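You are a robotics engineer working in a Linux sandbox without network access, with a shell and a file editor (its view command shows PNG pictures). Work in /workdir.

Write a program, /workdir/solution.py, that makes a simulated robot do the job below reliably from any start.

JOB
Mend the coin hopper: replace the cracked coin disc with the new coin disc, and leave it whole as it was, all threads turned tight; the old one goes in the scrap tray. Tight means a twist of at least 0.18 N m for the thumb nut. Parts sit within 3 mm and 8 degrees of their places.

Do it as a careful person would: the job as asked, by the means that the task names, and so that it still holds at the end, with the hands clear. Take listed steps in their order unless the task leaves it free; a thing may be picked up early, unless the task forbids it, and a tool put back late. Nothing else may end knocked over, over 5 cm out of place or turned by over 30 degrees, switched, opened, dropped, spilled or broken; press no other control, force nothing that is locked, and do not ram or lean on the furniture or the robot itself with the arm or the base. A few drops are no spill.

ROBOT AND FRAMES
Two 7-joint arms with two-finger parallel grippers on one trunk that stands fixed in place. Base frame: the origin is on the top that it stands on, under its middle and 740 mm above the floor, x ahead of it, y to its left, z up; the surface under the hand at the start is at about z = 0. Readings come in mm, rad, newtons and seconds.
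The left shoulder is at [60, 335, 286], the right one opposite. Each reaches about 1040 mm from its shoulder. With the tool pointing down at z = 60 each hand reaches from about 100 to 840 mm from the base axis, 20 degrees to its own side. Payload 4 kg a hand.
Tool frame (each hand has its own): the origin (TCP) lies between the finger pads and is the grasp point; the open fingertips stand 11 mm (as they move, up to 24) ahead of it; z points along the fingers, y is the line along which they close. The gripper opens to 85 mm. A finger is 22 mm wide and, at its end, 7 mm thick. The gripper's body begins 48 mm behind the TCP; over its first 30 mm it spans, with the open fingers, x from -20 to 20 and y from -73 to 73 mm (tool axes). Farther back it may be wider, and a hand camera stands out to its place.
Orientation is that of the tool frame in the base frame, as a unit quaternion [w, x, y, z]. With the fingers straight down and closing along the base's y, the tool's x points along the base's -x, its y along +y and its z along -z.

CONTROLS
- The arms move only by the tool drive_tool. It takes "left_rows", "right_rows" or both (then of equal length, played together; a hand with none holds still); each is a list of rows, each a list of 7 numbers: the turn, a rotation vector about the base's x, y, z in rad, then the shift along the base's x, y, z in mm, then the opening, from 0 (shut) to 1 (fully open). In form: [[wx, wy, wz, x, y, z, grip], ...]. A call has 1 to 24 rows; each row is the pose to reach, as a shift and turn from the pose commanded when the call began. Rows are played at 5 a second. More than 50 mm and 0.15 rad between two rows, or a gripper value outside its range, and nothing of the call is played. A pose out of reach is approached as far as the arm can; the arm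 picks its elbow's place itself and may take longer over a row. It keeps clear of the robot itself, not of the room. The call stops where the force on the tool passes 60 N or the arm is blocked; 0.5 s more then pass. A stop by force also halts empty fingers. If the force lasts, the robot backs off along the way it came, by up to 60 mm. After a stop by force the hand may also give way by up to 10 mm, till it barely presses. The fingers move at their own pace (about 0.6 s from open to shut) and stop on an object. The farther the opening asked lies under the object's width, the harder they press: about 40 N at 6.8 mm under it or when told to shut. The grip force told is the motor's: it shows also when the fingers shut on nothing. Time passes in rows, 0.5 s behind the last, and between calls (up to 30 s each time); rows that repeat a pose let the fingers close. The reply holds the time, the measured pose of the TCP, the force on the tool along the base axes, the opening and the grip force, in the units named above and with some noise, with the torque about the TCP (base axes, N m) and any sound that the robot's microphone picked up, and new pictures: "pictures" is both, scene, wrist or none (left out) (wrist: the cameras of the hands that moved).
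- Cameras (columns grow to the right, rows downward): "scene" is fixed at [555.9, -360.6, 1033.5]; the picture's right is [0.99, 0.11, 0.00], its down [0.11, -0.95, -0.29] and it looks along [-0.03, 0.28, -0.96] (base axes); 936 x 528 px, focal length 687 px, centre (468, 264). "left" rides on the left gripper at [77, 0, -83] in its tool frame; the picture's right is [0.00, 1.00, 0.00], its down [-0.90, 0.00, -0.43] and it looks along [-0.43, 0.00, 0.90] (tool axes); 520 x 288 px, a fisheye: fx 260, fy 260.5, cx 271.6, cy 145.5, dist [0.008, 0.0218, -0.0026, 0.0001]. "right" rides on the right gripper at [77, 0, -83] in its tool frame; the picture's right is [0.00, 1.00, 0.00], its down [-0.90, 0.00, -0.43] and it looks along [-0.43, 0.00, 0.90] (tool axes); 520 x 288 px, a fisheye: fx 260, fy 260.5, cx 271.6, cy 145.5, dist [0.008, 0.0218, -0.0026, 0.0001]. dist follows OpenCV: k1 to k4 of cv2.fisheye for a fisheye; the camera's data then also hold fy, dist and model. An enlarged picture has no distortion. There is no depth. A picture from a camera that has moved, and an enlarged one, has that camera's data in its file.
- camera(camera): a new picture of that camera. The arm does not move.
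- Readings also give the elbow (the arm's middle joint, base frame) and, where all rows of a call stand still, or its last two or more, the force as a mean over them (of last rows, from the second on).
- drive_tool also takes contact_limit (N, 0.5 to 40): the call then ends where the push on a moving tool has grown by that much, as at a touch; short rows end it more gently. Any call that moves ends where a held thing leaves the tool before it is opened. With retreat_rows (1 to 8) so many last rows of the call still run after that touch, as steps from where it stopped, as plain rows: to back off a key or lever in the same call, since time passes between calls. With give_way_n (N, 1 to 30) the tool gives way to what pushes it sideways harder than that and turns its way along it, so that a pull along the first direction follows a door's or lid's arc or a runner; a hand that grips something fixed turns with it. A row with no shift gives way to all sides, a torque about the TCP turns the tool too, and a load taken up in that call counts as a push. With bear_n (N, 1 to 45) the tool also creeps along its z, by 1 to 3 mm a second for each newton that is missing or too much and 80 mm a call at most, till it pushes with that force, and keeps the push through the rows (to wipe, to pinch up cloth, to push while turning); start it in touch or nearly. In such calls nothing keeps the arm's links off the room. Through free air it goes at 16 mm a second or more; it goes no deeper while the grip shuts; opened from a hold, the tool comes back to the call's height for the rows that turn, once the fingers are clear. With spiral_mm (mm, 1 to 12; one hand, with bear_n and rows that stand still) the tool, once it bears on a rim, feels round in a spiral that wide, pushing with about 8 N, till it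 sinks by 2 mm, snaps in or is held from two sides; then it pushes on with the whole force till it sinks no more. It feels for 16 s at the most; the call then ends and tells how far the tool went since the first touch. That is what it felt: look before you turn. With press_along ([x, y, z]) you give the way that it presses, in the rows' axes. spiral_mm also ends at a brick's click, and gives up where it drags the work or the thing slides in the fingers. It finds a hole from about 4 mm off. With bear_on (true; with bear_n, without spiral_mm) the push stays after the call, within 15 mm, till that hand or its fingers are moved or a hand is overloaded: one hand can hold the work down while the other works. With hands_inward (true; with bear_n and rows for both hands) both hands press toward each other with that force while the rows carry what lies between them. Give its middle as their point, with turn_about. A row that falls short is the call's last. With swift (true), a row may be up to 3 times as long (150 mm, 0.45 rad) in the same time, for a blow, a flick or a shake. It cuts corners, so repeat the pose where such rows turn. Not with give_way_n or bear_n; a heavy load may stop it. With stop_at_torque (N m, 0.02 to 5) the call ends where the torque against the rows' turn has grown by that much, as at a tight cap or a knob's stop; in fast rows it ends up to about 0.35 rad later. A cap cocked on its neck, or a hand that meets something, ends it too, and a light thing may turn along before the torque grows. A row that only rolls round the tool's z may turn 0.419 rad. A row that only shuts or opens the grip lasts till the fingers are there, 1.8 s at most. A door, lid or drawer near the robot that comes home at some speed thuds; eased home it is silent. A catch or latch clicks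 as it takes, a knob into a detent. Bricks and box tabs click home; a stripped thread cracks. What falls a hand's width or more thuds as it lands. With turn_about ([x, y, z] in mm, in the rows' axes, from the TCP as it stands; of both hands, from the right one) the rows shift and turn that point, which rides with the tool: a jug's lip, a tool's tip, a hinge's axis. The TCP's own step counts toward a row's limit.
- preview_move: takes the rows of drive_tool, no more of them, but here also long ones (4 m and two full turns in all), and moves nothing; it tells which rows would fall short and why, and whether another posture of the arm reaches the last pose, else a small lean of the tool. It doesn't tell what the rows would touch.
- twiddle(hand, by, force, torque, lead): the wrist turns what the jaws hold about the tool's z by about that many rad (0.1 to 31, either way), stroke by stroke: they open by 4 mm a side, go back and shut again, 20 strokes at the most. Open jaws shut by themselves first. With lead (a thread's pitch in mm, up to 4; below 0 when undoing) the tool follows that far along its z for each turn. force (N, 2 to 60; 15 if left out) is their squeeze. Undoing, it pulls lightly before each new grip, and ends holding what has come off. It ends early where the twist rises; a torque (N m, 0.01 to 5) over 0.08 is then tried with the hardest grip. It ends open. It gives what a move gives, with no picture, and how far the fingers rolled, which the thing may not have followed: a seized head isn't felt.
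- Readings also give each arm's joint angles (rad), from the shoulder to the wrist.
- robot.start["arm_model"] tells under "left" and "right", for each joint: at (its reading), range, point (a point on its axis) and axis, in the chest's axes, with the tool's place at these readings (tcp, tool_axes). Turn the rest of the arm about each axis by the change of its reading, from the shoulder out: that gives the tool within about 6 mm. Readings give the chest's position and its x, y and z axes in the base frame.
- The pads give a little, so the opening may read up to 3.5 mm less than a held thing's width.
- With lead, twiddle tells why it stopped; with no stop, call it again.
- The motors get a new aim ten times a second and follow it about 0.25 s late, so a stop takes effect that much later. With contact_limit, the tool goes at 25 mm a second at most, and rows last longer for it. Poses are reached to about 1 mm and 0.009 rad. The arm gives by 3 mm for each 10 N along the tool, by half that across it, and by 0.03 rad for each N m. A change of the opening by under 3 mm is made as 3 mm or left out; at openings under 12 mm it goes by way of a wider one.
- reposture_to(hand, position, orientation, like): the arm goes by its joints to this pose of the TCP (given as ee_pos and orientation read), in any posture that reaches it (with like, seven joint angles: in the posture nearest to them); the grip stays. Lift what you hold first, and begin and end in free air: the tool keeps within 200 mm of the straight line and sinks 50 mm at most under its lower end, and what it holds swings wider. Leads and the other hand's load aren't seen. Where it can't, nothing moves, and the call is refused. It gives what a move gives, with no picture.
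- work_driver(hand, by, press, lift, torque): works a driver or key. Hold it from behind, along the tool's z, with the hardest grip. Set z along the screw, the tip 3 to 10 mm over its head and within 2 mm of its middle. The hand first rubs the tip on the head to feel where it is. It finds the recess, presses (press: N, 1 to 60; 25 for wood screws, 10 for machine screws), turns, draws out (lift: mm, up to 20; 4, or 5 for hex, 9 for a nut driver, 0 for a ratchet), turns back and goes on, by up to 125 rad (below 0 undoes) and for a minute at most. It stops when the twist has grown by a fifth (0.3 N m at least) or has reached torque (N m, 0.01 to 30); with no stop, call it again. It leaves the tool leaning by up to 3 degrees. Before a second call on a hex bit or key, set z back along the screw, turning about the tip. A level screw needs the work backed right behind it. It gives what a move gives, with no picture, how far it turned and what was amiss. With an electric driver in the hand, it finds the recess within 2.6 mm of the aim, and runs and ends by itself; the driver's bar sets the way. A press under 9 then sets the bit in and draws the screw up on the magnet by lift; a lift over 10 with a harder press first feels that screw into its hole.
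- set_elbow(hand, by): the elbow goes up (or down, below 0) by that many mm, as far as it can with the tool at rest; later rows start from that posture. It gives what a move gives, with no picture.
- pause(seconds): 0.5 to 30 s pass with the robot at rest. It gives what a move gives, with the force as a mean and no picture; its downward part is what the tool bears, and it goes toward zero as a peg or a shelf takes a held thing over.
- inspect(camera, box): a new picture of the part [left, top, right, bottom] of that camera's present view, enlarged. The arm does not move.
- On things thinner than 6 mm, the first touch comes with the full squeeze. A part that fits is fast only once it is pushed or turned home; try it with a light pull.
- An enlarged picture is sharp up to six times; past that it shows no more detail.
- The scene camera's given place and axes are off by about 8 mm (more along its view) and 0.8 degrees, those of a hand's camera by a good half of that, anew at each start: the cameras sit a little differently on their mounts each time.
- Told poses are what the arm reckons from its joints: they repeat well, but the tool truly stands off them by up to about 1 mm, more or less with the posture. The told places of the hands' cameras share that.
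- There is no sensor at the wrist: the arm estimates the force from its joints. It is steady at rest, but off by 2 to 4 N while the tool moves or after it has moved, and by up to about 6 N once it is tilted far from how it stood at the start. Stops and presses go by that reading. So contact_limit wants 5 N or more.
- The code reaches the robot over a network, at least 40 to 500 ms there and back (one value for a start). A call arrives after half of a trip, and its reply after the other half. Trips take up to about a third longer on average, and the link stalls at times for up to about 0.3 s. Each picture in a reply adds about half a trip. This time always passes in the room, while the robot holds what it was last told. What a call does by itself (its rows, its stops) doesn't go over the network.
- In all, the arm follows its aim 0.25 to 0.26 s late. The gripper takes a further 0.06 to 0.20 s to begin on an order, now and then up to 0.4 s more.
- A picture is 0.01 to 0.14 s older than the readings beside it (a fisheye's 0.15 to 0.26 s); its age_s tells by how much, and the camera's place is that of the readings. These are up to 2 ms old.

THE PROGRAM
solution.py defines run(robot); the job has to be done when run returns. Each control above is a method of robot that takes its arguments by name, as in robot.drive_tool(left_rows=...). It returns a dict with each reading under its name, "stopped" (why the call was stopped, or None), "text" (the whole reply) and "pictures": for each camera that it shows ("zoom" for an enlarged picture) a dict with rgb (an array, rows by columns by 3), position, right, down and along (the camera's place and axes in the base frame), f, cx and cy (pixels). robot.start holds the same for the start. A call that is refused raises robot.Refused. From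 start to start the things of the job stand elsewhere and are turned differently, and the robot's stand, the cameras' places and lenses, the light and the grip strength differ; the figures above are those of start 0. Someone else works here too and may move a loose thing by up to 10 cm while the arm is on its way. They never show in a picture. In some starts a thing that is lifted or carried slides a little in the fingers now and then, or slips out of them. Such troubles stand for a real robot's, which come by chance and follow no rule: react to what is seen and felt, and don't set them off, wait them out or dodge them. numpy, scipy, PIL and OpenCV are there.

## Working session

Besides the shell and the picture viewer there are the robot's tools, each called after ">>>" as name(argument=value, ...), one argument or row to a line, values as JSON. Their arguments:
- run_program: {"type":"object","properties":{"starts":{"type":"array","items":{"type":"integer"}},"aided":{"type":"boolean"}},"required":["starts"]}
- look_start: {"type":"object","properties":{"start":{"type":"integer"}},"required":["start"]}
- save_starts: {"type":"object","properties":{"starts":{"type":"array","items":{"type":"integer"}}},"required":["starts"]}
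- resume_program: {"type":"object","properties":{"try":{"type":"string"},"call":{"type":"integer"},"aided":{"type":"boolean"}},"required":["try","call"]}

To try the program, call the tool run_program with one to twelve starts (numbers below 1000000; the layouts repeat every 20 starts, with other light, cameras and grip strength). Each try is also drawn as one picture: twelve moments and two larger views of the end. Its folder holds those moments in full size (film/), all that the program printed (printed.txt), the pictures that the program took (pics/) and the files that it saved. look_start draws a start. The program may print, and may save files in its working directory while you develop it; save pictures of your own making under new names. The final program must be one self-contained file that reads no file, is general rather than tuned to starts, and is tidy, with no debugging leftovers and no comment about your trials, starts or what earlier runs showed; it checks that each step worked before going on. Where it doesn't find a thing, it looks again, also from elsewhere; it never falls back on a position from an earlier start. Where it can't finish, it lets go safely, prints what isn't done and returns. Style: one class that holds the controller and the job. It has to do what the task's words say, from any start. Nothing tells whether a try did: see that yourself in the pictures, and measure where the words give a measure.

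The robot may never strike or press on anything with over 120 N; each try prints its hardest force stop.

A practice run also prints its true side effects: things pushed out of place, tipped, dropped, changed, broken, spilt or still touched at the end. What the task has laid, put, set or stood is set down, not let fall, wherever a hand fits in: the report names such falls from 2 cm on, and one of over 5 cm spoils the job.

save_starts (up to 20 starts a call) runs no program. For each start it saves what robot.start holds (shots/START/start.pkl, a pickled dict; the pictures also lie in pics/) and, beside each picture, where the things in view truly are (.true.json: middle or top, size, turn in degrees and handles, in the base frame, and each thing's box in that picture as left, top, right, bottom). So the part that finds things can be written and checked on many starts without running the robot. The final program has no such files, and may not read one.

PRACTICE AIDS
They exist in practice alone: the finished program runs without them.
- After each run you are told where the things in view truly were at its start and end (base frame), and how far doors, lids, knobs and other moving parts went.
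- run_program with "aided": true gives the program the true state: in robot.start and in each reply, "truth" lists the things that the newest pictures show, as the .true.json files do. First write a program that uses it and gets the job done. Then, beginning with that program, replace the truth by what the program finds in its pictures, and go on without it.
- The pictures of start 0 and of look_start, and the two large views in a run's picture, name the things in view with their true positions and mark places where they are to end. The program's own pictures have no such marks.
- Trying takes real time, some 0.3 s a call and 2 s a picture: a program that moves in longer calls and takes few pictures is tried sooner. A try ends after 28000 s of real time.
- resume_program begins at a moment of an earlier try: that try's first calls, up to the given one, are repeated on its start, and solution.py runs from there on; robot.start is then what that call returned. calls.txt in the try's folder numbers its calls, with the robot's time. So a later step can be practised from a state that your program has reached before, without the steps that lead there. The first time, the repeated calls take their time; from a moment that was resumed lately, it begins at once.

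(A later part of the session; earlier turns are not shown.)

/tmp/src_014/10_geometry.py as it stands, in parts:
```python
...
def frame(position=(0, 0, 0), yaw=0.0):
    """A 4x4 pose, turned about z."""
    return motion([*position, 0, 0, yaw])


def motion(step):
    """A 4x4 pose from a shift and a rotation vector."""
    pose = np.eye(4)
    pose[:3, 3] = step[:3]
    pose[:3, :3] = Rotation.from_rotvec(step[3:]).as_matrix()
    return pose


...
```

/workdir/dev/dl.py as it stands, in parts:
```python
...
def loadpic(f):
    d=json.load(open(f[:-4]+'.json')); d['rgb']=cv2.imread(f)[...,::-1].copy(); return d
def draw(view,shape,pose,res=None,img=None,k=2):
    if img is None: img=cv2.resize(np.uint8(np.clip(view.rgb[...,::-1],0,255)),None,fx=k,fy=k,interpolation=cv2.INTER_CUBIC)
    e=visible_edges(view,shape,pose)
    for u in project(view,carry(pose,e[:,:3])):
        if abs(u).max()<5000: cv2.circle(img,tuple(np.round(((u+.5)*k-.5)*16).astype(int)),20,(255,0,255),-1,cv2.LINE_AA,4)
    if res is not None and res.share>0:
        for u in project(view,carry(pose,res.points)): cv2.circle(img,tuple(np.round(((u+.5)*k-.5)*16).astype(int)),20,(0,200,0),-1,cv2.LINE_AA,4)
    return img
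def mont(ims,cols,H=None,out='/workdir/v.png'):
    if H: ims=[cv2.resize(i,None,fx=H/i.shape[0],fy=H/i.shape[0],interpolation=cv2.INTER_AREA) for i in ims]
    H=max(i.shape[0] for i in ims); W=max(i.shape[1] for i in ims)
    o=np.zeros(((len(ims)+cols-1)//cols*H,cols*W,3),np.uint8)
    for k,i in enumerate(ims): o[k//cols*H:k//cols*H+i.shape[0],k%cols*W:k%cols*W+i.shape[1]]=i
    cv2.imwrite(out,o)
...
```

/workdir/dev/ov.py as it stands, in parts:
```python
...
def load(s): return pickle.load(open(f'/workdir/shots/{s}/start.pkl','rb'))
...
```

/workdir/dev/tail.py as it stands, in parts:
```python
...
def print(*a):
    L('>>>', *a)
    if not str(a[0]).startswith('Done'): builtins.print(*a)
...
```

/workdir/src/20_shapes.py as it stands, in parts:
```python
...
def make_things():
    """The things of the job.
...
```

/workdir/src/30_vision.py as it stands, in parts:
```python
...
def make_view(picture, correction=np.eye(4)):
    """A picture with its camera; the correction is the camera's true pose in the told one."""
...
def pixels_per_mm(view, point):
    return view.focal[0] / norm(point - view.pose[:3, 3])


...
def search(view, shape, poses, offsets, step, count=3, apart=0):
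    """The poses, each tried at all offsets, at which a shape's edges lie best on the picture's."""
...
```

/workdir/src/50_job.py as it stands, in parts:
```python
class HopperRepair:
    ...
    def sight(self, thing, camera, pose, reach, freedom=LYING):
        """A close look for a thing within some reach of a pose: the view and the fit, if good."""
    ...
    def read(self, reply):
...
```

```bash
cd /workdir && cat > dev/t14.py <<'EOF'
exec(open('/workdir/dev/dl.py').read())
def pic(run,k): return loadpic([f for f in sorted(glob.glob(f'/workdir/runs/{run}/pics/*.png')) if '/000_' not in f][k-1])
T=make_things(); ims=[]
if __name__=='__main__':
  for run,k,thing,pose,cal in (('016_start43',44,T.cap,frame((599.8,20,80)),(.3,-1.5,-5.6,-.2,.3,0)),('016_start43',51,T.cap,frame((599.8,20,80)),(.3,-1.5,-5.6,-.2,.3,0)),
      ('016_start55',30,T.old,frame((340,155.4,46),math.radians(-135)),(-1.5,-1.6,1,.3,0,0)),('016_start55',33,T.old,frame((340,155.4,46),math.radians(-135)),(-1.5,-1.6,1,.3,0,0))):
    v=make_view(pic(run,k),motion([*cal[:3],*np.radians(cal[3:])]))
    r=fit(v,thing.shape,pose,(*LOOSE[:5],1e-5) if thing is T.cap else LYING,2)
    print(run,k,r.share,r.pose[:3,3],v.rgb.shape, pixels_per_mm(v,pose[:3,3]))
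    ims.append(draw(v,thing.shape,r.pose,r))
  mont(ims,2,H=480)
EOF
python3 dev/t14.py
```

```text
016_start43 44 0.9933333333333333 [599.32  20.17  79.39] (520, 520, 3) 10.597182087292312
016_start43 51 0.9867549668874173 [599.47  20.04  79.19] (520, 520, 3) 10.596981756594651
016_start55 30 0.5460251046025104 [339.9 155.3  46. ] (520, 520, 3) 4.942813942769555
016_start55 33 0.700836820083682 [339.83 155.42  46.  ] (520, 520, 3) 4.917851025980963
```

View /workdir/v.png

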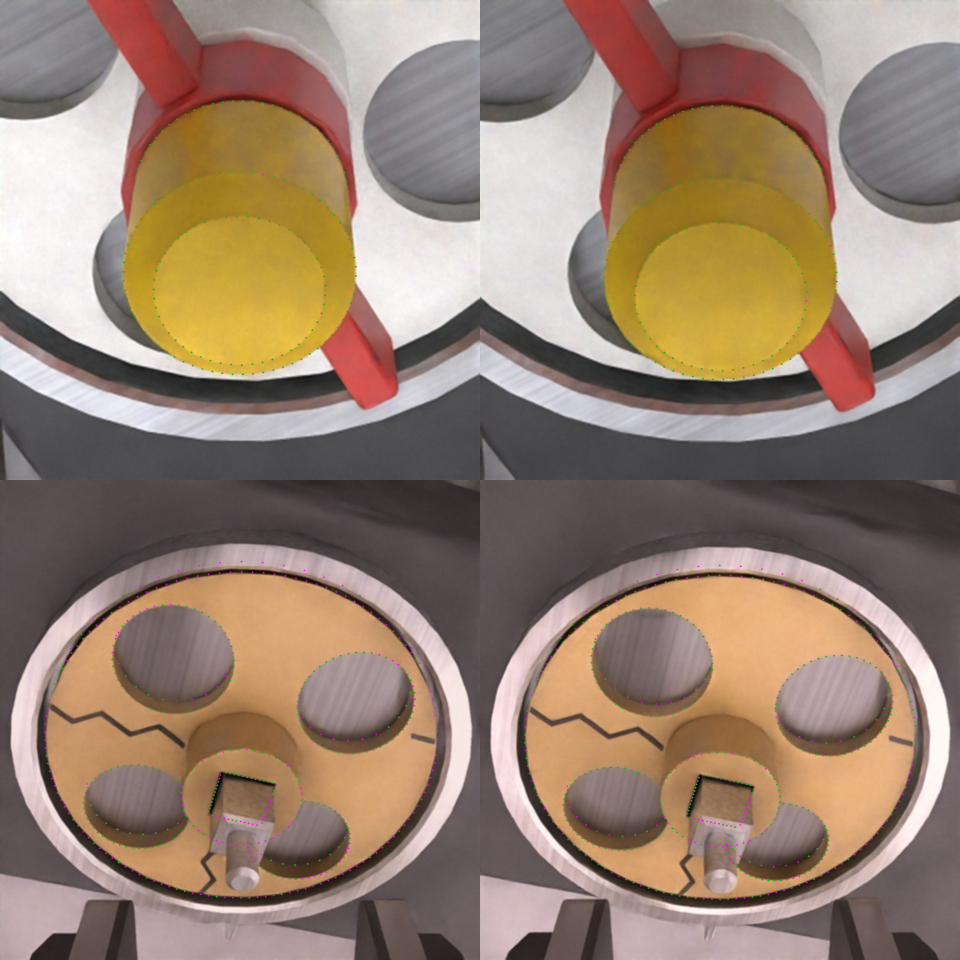

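```bash
cd /workdir && cat > dev/shares.py <<'EOF'
import re,glob,sys,collections,numpy as np
D=collections.defaultdict(list)
for f in sorted(glob.glob(f'/workdir/runs/{sys.argv[1]}_*/log.txt')):
    prev=''
    for l in open(f):
        m=re.search(r'(SIGHT|HOLD) (.*?) share (\S+)/(\S+)',l)
        if m:
            z=re.search(r'\[\s*\S+\s+\S+\s+(\S+?)\s*\]',l)
            where='scene' if "'scene'" in prev else ('seat' if z and float(z.group(1))>30 and m.group(1)=='SIGHT' else 'NONE' if 'NONE' in l else '')
            e=re.search(r'err \[(.*?)\]',l)
            D[m.group(1),m.group(2).replace('first ','').replace('second ',''),where].append((float(m.group(3)),np.abs(np.array(e.group(1).split(),float)).max() if e else 0))
        prev=l
for k,v in sorted(D.items()): v=np.array(v); print(*k,len(v),'low',np.sort(v[:,0])[:4],'med',np.median(v[:,0]).round(2),'err',np.sort(v[:,1])[-3:])
EOF
python3 dev/shares.py 016; grep -n -B14 "aren't on" runs/016_start59/log.txt | sed -E 's/ Tz \S+//' | cut -c1-220
```

```text
HOLD bowl  32 low [0.76 0.77 0.79 0.79] med 0.82 err [1.3 1.4 1.9]
HOLD cracked coin disc  22 low [0.82 0.86 0.87 0.87] med 0.9 err [1.5 1.6 2. ]
HOLD new coin disc  12 low [0.84 0.86 0.87 0.88] med 0.91 err [1.  1.3 1.3]
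HOLD spindle cap  42 low [0.94 0.94 0.95 0.95] med 0.98 err [1.5 1.5 2.1]
HOLD stirrer  32 low [0.76 0.82 0.84 0.87] med 0.9 err [1.8 1.9 2.1]
HOLD thumb nut  40 low [0.94 0.97 0.97 0.98] med 1.0 err [1.5 1.6 1.7]
SIGHT bowl  21 low [0.75 0.75 0.8  0.82] med 0.86 err [1.3 1.4 1.5]
SIGHT bowl seat 21 low [0.78 0.82 0.85 0.86] med 0.89 err [1.2 1.3 1.3]
SIGHT cracked coin disc  16 low [0.55 0.67 0.77 0.79] med 0.88 err [1.9 5.6 5.9]
SIGHT cracked coin disc NONE 3 low [0.51 0.52 0.53] med 0.52 err [0. 0. 0.]
SIGHT cracked coin disc seat 11 low [0.65 0.68 0.7  0.72] med 0.75 err [1.  1.3 1.5]
SIGHT hopper  45 low [0.89 0.9  0.9  0.92] med 0.95 err [10.1 13.4 15.2]
SIGHT hopper scene 14 low [0.12 0.16 0.49 0.75] med 0.86 err [19.6 20.6 22.1]
SIGHT new coin disc  17 low [0.61 0.66 0.73 0.75] med 0.87 err [1.2 1.3 1.6]
SIGHT new coin disc NONE 4 low [0.07 0.17 0.18 0.22] med 0.18 err [0. 0. 0.]
SIGHT new coin disc scene 15 low [0.15 0.16 0.44 0.85] med 0.88 err [19.  20.9 24.2]
SIGHT new coin disc seat 10 low [0.8  0.84 0.84 0.84] med 0.85 err [1.3 1.4 1.8]
SIGHT scrap tray  11 low [0.57 0.62 0.63 0.63] med 0.66 err [1.4 2.4 3.4]
SIGHT scrap tray NONE 4 low [0.19 0.19 0.34 0.54] med 0.26 err [0. 0. 0.]
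SIGHT scrap tray scene 24 low [0.12 0.19 0.2  0.2 ] med 0.57 err [18.1 22.1 24.6]
SIGHT spindle cap  27 low [0.93 0.94 0.95 0.95] med 0.98 err [1.2 1.3 1.4]
SIGHT spindle cap seat 25 low [0.63 0.64 0.65 0.66] med 0.98 err [5.7 6.  6. ]
SIGHT stirrer  21 low [0.83 0.84 0.86 0.88] med 0.9 err [1.4 1.5 1.6]
SIGHT stirrer seat 21 low [0.83 0.83 0.84 0.85] med 0.9 err [1.2 1.2 1.2]
SIGHT thumb nut  46 low [0.65 0.77 0.77 0.8 ] med 0.97 err [1.5 2.  2.2]
SIGHT thumb nut seat 54 low [0.94 0.96 0.96 0.97] med 0.99 err [1.8 1.9 2. ]
293-254 468s r scrap_old_disc/set_down/slide 4 {'contact_limit': 9} [ 217.2 -192.5   46.5] r-0.31 l0.20 sw-0.02 e [-0.3 -0.3 -0.3] F [1.8, -0.9, 0.0] w 24.5 g 36.3 
294-255 470s r set_down/lower/slide 4 {'contact_limit': 6} [ 217.1 -192.3   37.1] r-0.31 l0.20 sw-0.02 e [-0.4 -0.1  3.3] F [1.1, -1.2, -1.0] w 24.5 g 36.3 STOP stopped in row 4 (right hand): the force on the tool change
295-256 471s r set_down/release/set_jaws 1  [ 217.1 -192.3   37. ] r-0.31 l0.20 sw-0.02 e [ 0.   0.  -0.1] F [1.1, -1.1, -1.3] w 36.0 g 0.1 
296-257 472s r set_down/release/slide 5  [ 217.6 -192.3   82.2] r-0.31 l0.20 sw-0.03 e [0.5 0.  0.1] F [1.9, -1.0, -1.4] w 36.0 g 0.0 
297-258 inspect {'camera': 'right', 'box': [191, 62, 344, 196]} measure/sight/zoom pic 34
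298-   SIGHT cracked coin disc share 0.77/0.96 cpu 0.5 [ 214.4 -193.5    4. ] -140.4 lean 0.0 err [ 0.4 -0.5 -0.5] yaw 0.6 tilt 0
299->>> Done: lay the cracked disc in the scrap tray.
300-259 475s r take/travel/follow 4  [187.8 -64.3  79.6] r-0.87 l0.21 sw-0.01 e [ 0.7  0.8 -0.4] F [2.5, -0.3, -0.3] w 36.0 g 0.0 
301-260 476s r take/travel/follow 5  [112.3  24.2  78.7] r-1.30 l0.21 sw-0.01 e [0.3 0.3 0.4] F [0.8, -0.6, -0.9] w 36.0 g 0.1 
302-261 inspect {'camera': 'right', 'box': [182, 50, 354, 200]} measure/sight/zoom pic 35
303-   SIGHT new coin disc share 0.87/0.95 cpu 0.5 [110.5  24.   -0. ] 7.3 lean 0.0 err [ 0.5 -0.  -0.5] yaw 0.3 tilt 0
304-262 478s r take/descend/slide 2  [113.7  23.8  61.1] r-1.29 l0.21 sw-0.01 e [ 0.2 -0.6 -0.2] F [0.6, -2.2, -1.3] w 36.0 g 0.0 
305-263 480s r descend/lower/slide 7 {'contact_limit': 8} [113.7  24.6  33.5] r-1.29 l0.21 sw0.01 e [0.2 0.2 0.2] F [1.3, -1.3, -0.9] w 36.0 g 0.0 
306-264 481s r fetch/take/set_jaws 1  [113.5  24.4  33.2] r-1.29 l0.21 sw0.01 e [-0.   0.  -0.1] F [0.6, -0.5, -0.7] w 0.0 g 29.2 
307:>>> Trouble: the fingers aren't on the new coin disc as they should be.
```

```bash
cd /workdir && for f in runs/016_*/log.txt; do awk -v f=${f:14:2} '/inspect/{p=$0; sub(/.*\} /,"",p); c=($0~/scene/)?"scene":"hand"} /SIGHT/{for(i=1;i<=NF;i++) if($i=="share"){split($(i+1),a,"/"); if(a[1]>0.28&&a[1]<0.665&&$0!~/spindle/) print f,c,p,$0}}' $f; done | sed 's/   */ /g; s/cpu [0-9.]* //' | cut -c1-170; sed -n 307,325p runs/016_start59/log.txt | sed -E 's/ F \[[^]]*\] Tz \S+//' | cut -c1-170
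```

```text
40 hand measure/sight/zoom pic 32 SIGHT scrap tray share 0.63/0.60 [755.8 97.6 -0. ] 22.7 lean 0.0 err [-1.2 -2.4 -0.5] yaw -0.3 tilt 0
40 hand measure/sight/zoom pic 34 SIGHT cracked coin disc share 0.55/0.79 [748.7 94.3 4. ] 22.8 lean 0.0 err [-0.3 -1.7 -0.5] yaw -0.2 tilt 0
45 hand measure/sight/zoom pic 30 SIGHT cracked coin disc share 0.65/0.68 [500.1 -20.8 46. ] 0.0 lean 0.0 err [ 0.1 -0.8 -0.5] yaw 0.0 tilt 0
45 hand measure/sight/zoom pic 32 SIGHT scrap tray share 0.54/0.60 NONE
45 scene spot/sight/zoom pic 37 SIGHT scrap tray share 0.64/1.01 [825.2 142.9 -15.2] 16.1 lean 0.4 err [ 2.2 5. -15.7] yaw 0.1 tilt 0
46 scene spot/sight/zoom pic 13 SIGHT scrap tray share 0.50/1.01 NONE
46 scene spot/sight/zoom pic 14 SIGHT scrap tray share 0.31/1.01 NONE
46 scene spot/sight/zoom pic 18 SIGHT scrap tray share 0.44/1.01 NONE
46 scene spot/sight/zoom pic 20 SIGHT scrap tray share 0.32/0.76 NONE
46 scene spot/sight/zoom pic 23 SIGHT scrap tray share 0.46/1.01 NONE
46 scene spot/sight/zoom pic 25 SIGHT scrap tray share 0.32/0.75 NONE
46 hand spot/sight/zoom pic 27 SIGHT scrap tray share 0.34/0.62 NONE
46 scene spot/sight/zoom pic 31 SIGHT scrap tray share 0.48/1.01 NONE
46 hand measure/sight/zoom pic 56 SIGHT scrap tray share 0.62/0.75 [ 331.6 -231.9 -0. ] -17.0 lean 0.0 err [-3.4 1.1 -0.5] yaw -0.0 tilt 0
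50 hand measure/sight/zoom pic 32 SIGHT scrap tray share 0.63/0.77 [642.1 32.1 -0. ] -11.3 lean 0.0 err [ 0.1 0.1 -0.5] yaw -0.3 tilt 0
50 hand measure/sight/zoom pic 35 SIGHT new coin disc share 0.61/0.93 [ 697.3 -133.9 -0. ] 14.3 lean 0.0 err [ 0.3 0.1 -0.5] yaw 0.3 tilt 0
55 hand measure/sight/zoom pic 30 SIGHT cracked coin disc share 0.53/0.95 NONE
55 hand measure/sight/zoom pic 31 SIGHT cracked coin disc share 0.51/0.95 NONE
55 hand measure/sight/zoom pic 32 SIGHT cracked coin disc share 0.52/0.95 NONE
56 scene spot/sight/zoom pic 4 SIGHT hopper share 0.49/0.85 NONE
56 scene spot/sight/zoom pic 9 SIGHT new coin disc share 0.44/0.99 NONE
56 hand measure/sight/zoom pic 45 SIGHT scrap tray share 0.66/0.75 [752.7 33.1 -0. ] -15.2 lean 0.0 err [-1.3 1.1 -0.5] yaw -0.2 tilt 0
58 hand measure/sight/zoom pic 14 SIGHT first thumb nut share 0.65/1.00 [500.8 132. -0. ] 43.7 lean 0.0 err [ 0.8 1. -0.5] yaw 0.0 tilt 0
58 hand measure/sight/zoom pic 32 SIGHT scrap tray share 0.57/0.76 [667.7 102.6 -0. ] 43.5 lean 0.0 err [ 0.7 0.6 -0.5] yaw 0.5 tilt 0
58 hand measure/sight/zoom pic 35 SIGHT new coin disc share 0.66/0.79 [ 746.8 -112.6 -0. ] 24.9 lean 0.0 err [-0.2 0.4 -0.5] yaw -0.1 tilt 0
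59 hand measure/sight/zoom pic 32 SIGHT scrap tray share 0.65/0.65 [ 224.2 -189.2 -0. ] -20.8 lean 0.0 err [ 0.2 -0.2 -0.5] yaw 0.2 tilt 0
>>> Trouble: the fingers aren't on the new coin disc as they should be.
265 482s r _run_code/recover/set_jaws 1  [113.5  24.4  33.1] r-1.29 l0.21 sw0.01 e [-0.   0.  -0.2] w 34.9 g 0.1 
266 484s r _run_code/recover/slide 4  [114.1  24.4  93. ] r-1.29 l0.21 sw-0.01 e [ 0.6  0.  -0.1] w 34.9 g 0.1 
267 485s r take/travel/follow 3  [113.4  23.7  78.5] r-1.29 l0.21 sw-0.01 e [-0.1 -0.7  0.2] w 34.9 g 0.0 
268 inspect {'camera': 'right', 'box': [181, 50, 354, 200]} measure/sight/zoom pic 36
   SIGHT new coin disc share 0.07/0.91 cpu 0.5 NONE
269 camera {'camera': 'right'} take/find/picture pic 37
270 inspect {'camera': 'right', 'box': [108, 40, 259, 181]} spot/sight/zoom pic 38
   SIGHT new coin disc share 0.95/0.96 cpu 1.0 [116.2  86.4  -0.3] 8.8 lean 0.1 err [ 0.2  0.4 -0.8] yaw -0.2 tilt 0
271 491s r take/travel/follow 6  [116.5  86.4  76.6] r-1.03 l0.00 sw-0.06 e [0.1 0.2 0.1] w 34.9 g 0.0 
272 inspect {'camera': 'right', 'box': [185, 68, 350, 219]} measure/sight/zoom pic 39
   SIGHT new coin disc share 0.89/0.88 cpu 0.5 [116.6  86.4  -0. ] 8.7 lean 0.0 err [ 0.6  0.4 -0.5] yaw -0.3 tilt 0
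273 493s r take/descend/slide 2  [116.4  86.5  59.4] r-1.03 l0.00 sw-0.06 e [-0.2  0.1 -0.1] w 34.9 g 0.0 
274 495s r descend/lower/slide 7 {'contact_limit': 8} [116.3  86.5  31.1] r-1.03 l0.00 sw-0.06 e [-0.3  0.1 -0.4] w 34.9 g 0.0 
275 496s r fetch/take/set_jaws 1  [116.2  86.5  31.2] r-1.03 l0.00 sw-0.06 e [-0.4  0.1 -0.3] w 24.5 g 36.0 
276 497s r fetch/take/slide 2  [116.6  86.4  56.3] r-1.03 l0.00 sw-0.06 e [-0.  -0.  -0.2] w 24.5 g 35.9 
277 498s r bring_over/travel/follow 2  [116.4  86.4 141. ] r-1.03 l0.00 sw-0.06 e [-0.2  0.   1. ] w 24.5 g 35.6 
278 502s r bring_over/travel/follow 15  [ 560.6 -179.   139.3] r-1.20 l0.00 sw-0.32 e [-0.1  0.1 -0.7] w 24.1 g 35.8 
279 503s r travel/follow/raise_elbow set_elbow {'by': 300} [ 561.2 -178.8  139.3] r-1.20 l0.00 sw-0.26 e  w 24.1 g 35.8 
```

```bash
cd /workdir && cat > dev/t15.py <<'EOF'
exec(open('/workdir/dev/t14.py').read().split("if __name__")[0])
import re
def cal(run):
    l=[l for l in open(f'/workdir/runs/{run}/log.txt') if 'CAL' in l][0]
    a=[np.array(x.split(),float) for x in re.findall(r'\[(.*?)\]',l)[:2]]
    return motion([*a[0],*np.radians(a[1])])
def true(s,name,z=0):
    T=json.load(open(f'/workdir/shots/{s}/pics/000_scene.true.json'))['things']
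    t=[t for t in T if t['name']==name][0]; return frame((*t.get('centre',t.get('top'))[:2],z),math.radians(t['yaw']))
class Fake(HopperRepair):
    def __init__(s,v): s.v=v; s.arms={}
    def zoom(s,*a): return s.v
_fit=fit; allfits=[]
def fit(*a,**k):
    r=_fit(*a,**k); allfits.append(r); return r
CASES=[(46,13,'tray','scrap',1),(46,23,'tray','scrap',1),(56,4,'hopper','hopper bowl',1),(56,9,'new','coin disc',1),(45,32,'tray','scrap',0),(58,32,'tray','scrap',0),(50,35,'new','coin disc',0),(58,35,'new','coin disc',0)]
if __name__=='__main__':
  for s,k,th,name,scene in CASES:
    run=f'016_start{s}'; thing=getattr(T,th); v=make_view(pic(run,k),np.eye(4) if scene else cal(run)); allfits.clear()
    Fake(v).sight(thing,'x',true(s,name),25 if scene else 4,ROUGH if scene else LYING)
    r=max(allfits,key=lambda r:r.share); print(s,k,th,r.share,r.pose[:3,3]-true(s,name)[:3,3],pixels_per_mm(v,r.pose[:3,3]))
    ims.append(draw(v,thing.shape,r.pose,r))
  mont(ims,4,H=400)
EOF
python3 dev/t15.py
```

```text
46 13 tray 0.4955357142857143 [16.47 -0.18  1.27] 2.675200221128257
46 23 tray 0.45535714285714285 [20.35  0.62 -4.25] 2.6577358029563554
56 4 hopper 0.6612903225806451 [-5.81 11.88  1.  ] 2.5526807704901597
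56 9 new 0.43172690763052207 [-5.48 14.57 -6.24] 4.598049477749418
45 32 tray 0.4576271186440678 [ 3.05 -0.   -0.  ] 1.7416468880644869
58 32 tray 0.4491525423728814 [ 0.6   0.72 -0.  ] 1.5603350843593988
50 35 new 0.625 [ 0.18  0.1  -0.  ] 4.258714787448497
58 35 new 0.5857142857142857 [-0.17  0.58 -0.  ] 4.127114281200404
```

View /workdir/v.png

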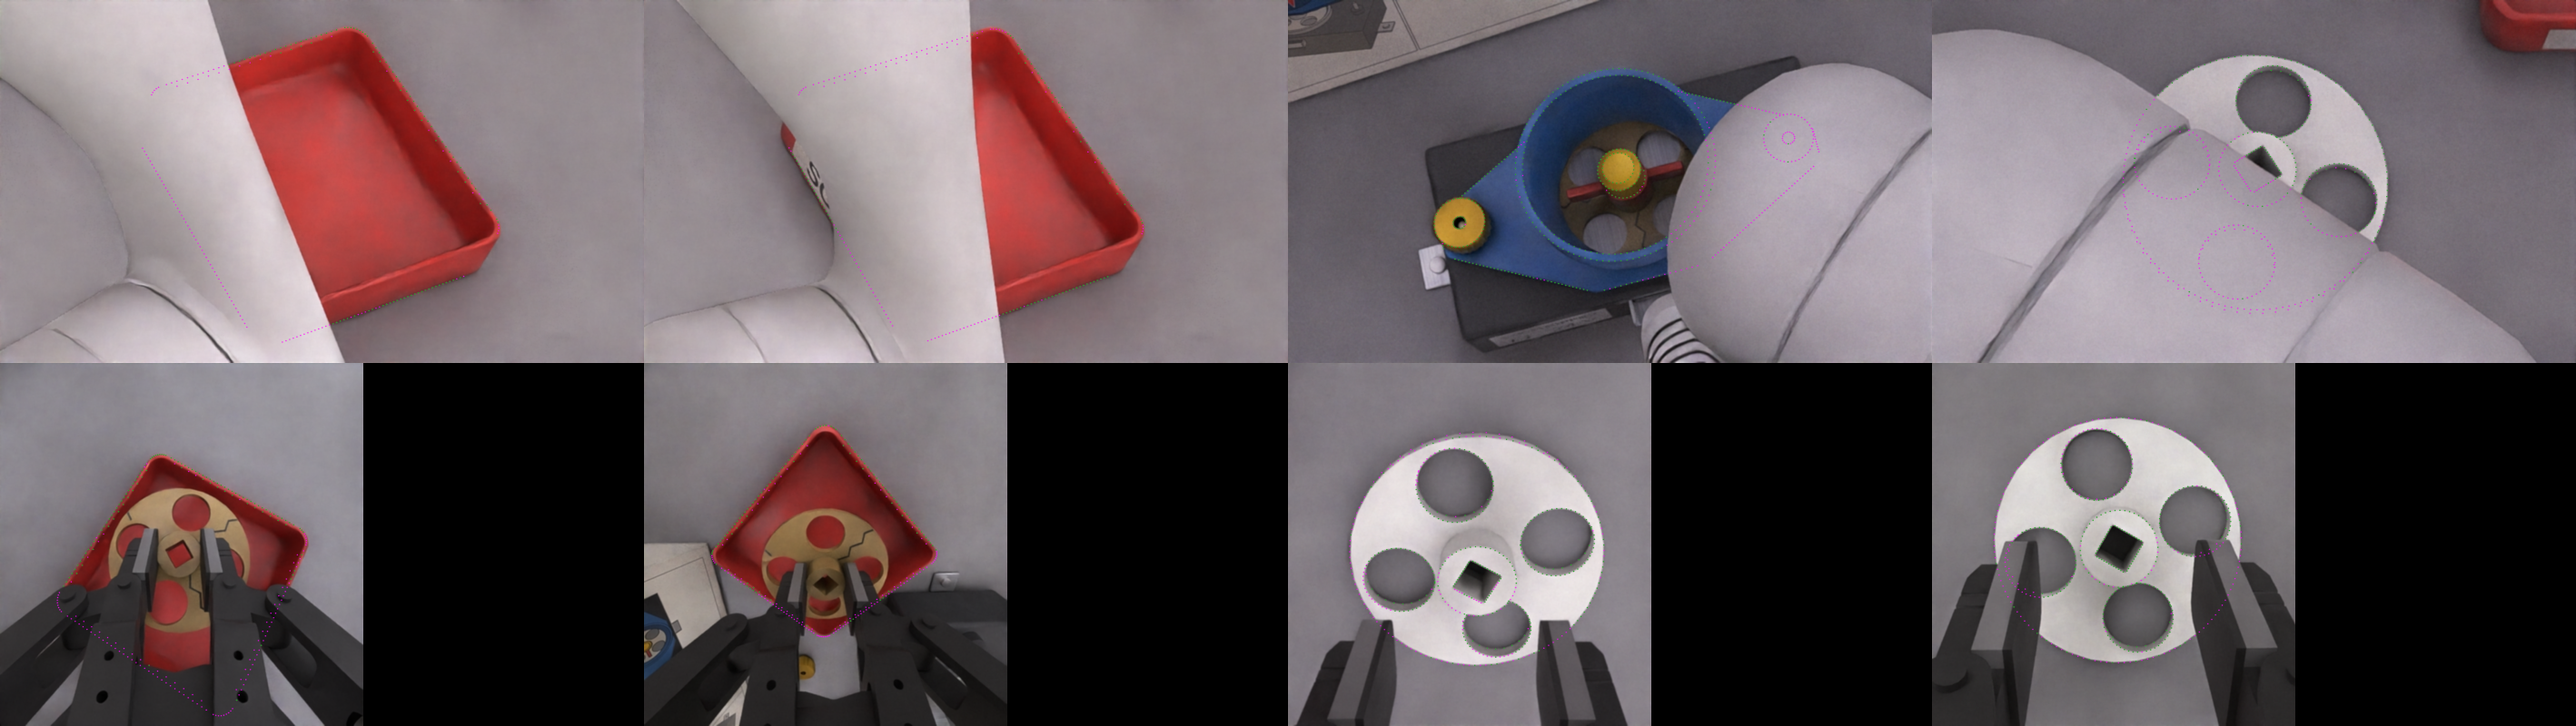

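```bash
cd /workdir && grep -h "SIGHT cracked" runs/016_*/log.txt | grep -E "err \[.*5\.[69]" | cut -c1-170; for s in 40 53 56 59; do echo "== $s"; grep -B3 -A9 "slipped out" runs/016_start$s/log.txt | grep -v raise_elbow | sed -E 's/ F \[[^]]*\] Tz \S+//; s/ e \[[^]]*\]//; s/\{.camera.*\} //; s/  +/ /g' | cut -c1-190; done
```

```text
   SIGHT cracked coin disc share 0.90/0.97 cpu 1.9 [ 706.9 -115.9    0.5] 117.3 lean 0.4 err [-2.1 -5.9 -0. ] yaw 0.3 tilt 0
   SIGHT cracked coin disc share 0.89/0.97 cpu 0.8 [ 714.6 -110.     0.3] 117.3 lean 0.2 err [ 5.6 -0.  -0.2] yaw 0.3 tilt 0
== 40
51 161s r bring_over/travel/follow 1 [586.9 -22.3 140.2] r1.60 l0.00 sw1.01 w 26.9 g 34.9 
53 167s r bring_over/travel/follow 10 [ 528.6 -171.3 139.6] r0.60 l0.00 sw0.07 w 0.0 g 27.5 STOP stopped in row 10 (right hand): the held thing left the tool; the commanded pose is now the m
>>> Trouble: the first thumb nut slipped out of the fingers.
54 168s r _run_code/recover/set_jaws 1 [ 528.7 -171.3 139.9] r0.60 l0.00 sw0.07 w 34.9 g 0.0 
55 169s r _run_code/recover/slide 2 [ 528.6 -171.3 164.8] r0.60 l0.00 sw0.07 w 34.9 g 0.1 
56 camera recover/find/picture pic 13
57 inspect spot/sight/zoom pic 14
 SIGHT first thumb nut share 1.00/1.00 cpu 0.1 [ 526.2 -177.6 -1.5] 53.6 lean 0.1 err [-1.8 -1.6 -2. ] yaw 0.0 tilt 0
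>>> Done: take off the first thumb nut.
58 172s r reach_for_nut/travel/follow 5 [411.2 -20.8 164.9] r0.00 l0.00 sw0.05 w 34.9 g 0.1 
59 174s r reach_for_nut/travel/follow 3 [410.7 -20.8 136.6] r0.00 l0.00 sw0.05 w 34.9 g 0.0 
60 inspect measure/sight/zoom pic 15
--
87 266s r unscrew/holds_fast/slide 3 {'contact_limit': 9} [410.9 -22.3 104. ] r1.60 l0.01 sw0.85 w 26.9 g 34.7 
88 267s r take_off/unscrew/slide 1 [410.7 -22.3 117.7] r1.60 l0.01 sw0.85 w 26.9 g 34.5 
89 269s r bring_over/travel/follow 5 [ 338.3 -130.6 118.5] r1.47 l0.01 sw0.71 w 0.0 g 27.4 STOP stopped in row 4 (right hand): the held thing left the tool; the commanded pose is now the mea
>>> Trouble: the second thumb nut slipped out of the fingers.
90 270s r _run_code/recover/set_jaws 1 [ 338.1 -130.6 118.4] r1.47 l0.01 sw0.71 w 34.9 g 0.0 
91 272s r _run_code/recover/slide 4 [ 338. -130.8 165.6] r1.47 l0.01 sw0.71 w 34.9 g 0.1 
92 camera recover/find/picture pic 16
93 inspect spot/sight/zoom pic 17
 SIGHT second thumb nut share 0.97/1.00 cpu 0.2 [337.7 -54.5 -1. ] 120.8 lean 0.1 err [-0.3 -0.5 -1.5] yaw -0.0 tilt 0
>>> Done: take off the second thumb nut.
94 276s r take/travel/follow 12 [450.2 -84.2 161.3] r0.05 l0.00 sw0.48 w 22.1 g 0.0 
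96 280s r take/travel/follow 7 [499.5 -70.3 160. ] r-0.54 l0.00 sw0.12 w 22.1 g 0.0 
== 53
471 901s l fetch/take/set_jaws 1 [ 360.2 -240.2 33.3] r0.08 l0.00 sw0.31 w 27.4 g 40.9 
472 902s l fetch/take/slide 2 [ 360.3 -239.8 58.4] r0.08 l0.00 sw0.30 w 27.4 g 40.8 
473 904s l bring_over/travel/follow 3 [ 360.8 -239.9 165.1] r0.08 l0.00 sw0.29 w 0.0 g 30.2 STOP stopped in row 3 (left hand): the held thing left the tool; the commanded pose is now the mea
>>> Trouble: the second thumb nut slipped out of the fingers.
474 905s l _run_code/recover/set_jaws 1 [ 360.8 -240. 165.4] r0.08 l0.00 sw0.29 w 34.9 g 0.1 
475 camera recover/find/picture pic 51
476 inspect spot/sight/zoom pic 52
 SIGHT second thumb nut share 0.97/1.00 cpu 0.1 [ 408.9 -165.6 -0.7] -28.2 lean 0.2 err [-0.1 0.5 -1.2] yaw 0.0 tilt 0
477 909s l take/travel/follow 9 [ 408.8 -165.6 79.1] r-0.84 l0.00 sw0.12 w 34.9 g 0.1 
478 inspect measure/sight/zoom pic 53
 SIGHT second thumb nut share 0.97/1.00 cpu 0.1 [ 409.2 -166.2 -0. ] -28.2 lean 0.0 err [ 0.2 -0.2 -0.5] yaw 0.0 tilt 0
479 910s l take/descend/slide 2 [ 409.3 -166.5 61.7] r-0.84 l0.00 sw0.11 w 34.9 g 0.0 
480 913s l descend/lower/slide 8 {'contact_limit': 8} [ 409. -166.4 32.9] r-0.84 l0.01 sw0.13 w 34.9 g 0.1 
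== 56
63 186s r unscrew/holds_fast/slide 3 {'contact_limit': 9} [486.5 -20.3 103.8] r1.60 l0.00 sw0.77 w 26.9 g 44.1 
64 187s r take_off/unscrew/slide 1 [487. -20.7 117.8] r1.60 l0.00 sw0.77 w 26.9 g 44.2 
65 189s r bring_over/travel/follow 1 [487.1 -21.4 140.3] r1.60 l0.00 sw0.76 w 0.0 g 35.7 STOP stopped in row 1 (right hand): the held thing left the tool; the commanded pose is now the measu
>>> Trouble: the first thumb nut slipped out of the fingers.
66 190s r _run_code/recover/set_jaws 1 [487.1 -21.3 140.2] r1.60 l0.00 sw0.77 w 34.7 g 0.0 
67 191s r _run_code/recover/slide 2 [486.9 -21.4 165.7] r1.60 l0.00 sw0.76 w 34.7 g 0.1 
68 inspect find_on_hopper/sight/zoom pic 24
 SIGHT first thumb nut share 1.00/1.00 cpu 0.1 [487.5 -19.8 63. ] 127.9 lean 0.2 err [-0.5 0.2 -1.5] yaw 0.0 tilt 0
69 195s r reach_for_nut/travel/follow 12 [487.5 -20.3 144.2] r0.12 l0.00 sw0.46 w 34.7 g 0.0 
71 198s r reach_for_nut/travel/follow 3 [487. -19.6 141.5] r-0.00 l0.00 sw0.04 w 34.7 g 0.0 
72 inspect measure/sight/zoom pic 25
 SIGHT first thumb nut share 1.00/1.00 cpu 0.1 [486.6 -19.8 62.8] 127.9 lean 0.2 err [-1.4 0.1 -1.7] yaw 0.0 tilt 0
== 59
381 636s r fetch/take/set_jaws 1 [380.1 120.1 33.3] r-0.33 l0.00 sw-0.14 w 27.7 g 35.4 
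382 637s r fetch/take/slide 2 [379.6 119.9 58.6] r-0.33 l0.00 sw-0.13 w 27.7 g 35.9 
383 638s r bring_over/travel/follow 2 [379.3 120.6 121.9] r-0.34 l0.00 sw-0.13 w 17.3 g 2.6 
>>> Trouble: the first thumb nut slipped out of the fingers.
384 639s r _run_code/recover/set_jaws 1 [379.1 119.4 121.5] r-0.33 l0.01 sw-0.13 w 34.9 g 0.1 
385 641s r _run_code/recover/slide 3 [378.2 119.2 165.5] r-0.34 l0.01 sw-0.15 w 34.9 g 0.0 
386 camera recover/find/picture pic 55
387 inspect spot/sight/zoom pic 56
 SIGHT first thumb nut share 0.98/1.00 cpu 0.2 [379.5 120.5 -1.7] 20.6 lean 0.1 err [-0.5 -0.5 -2.2] yaw -0.0 tilt 0
388 643s r take/travel/follow 5 [379.6 121.3 78.8] r-0.34 l0.00 sw-0.14 w 34.9 g 0.0 
389 inspect measure/sight/zoom pic 57
 SIGHT first thumb nut share 0.83/1.00 cpu 0.1 [379.9 120.9 -0. ] 20.6 lean 0.0 err [-0.1 -0.1 -0.5] yaw -0.0 tilt 0
390 644s r take/descend/slide 2 [379. 120.3 61.2] r-0.34 l0.00 sw-0.13 w 34.9 g 0.2 
```

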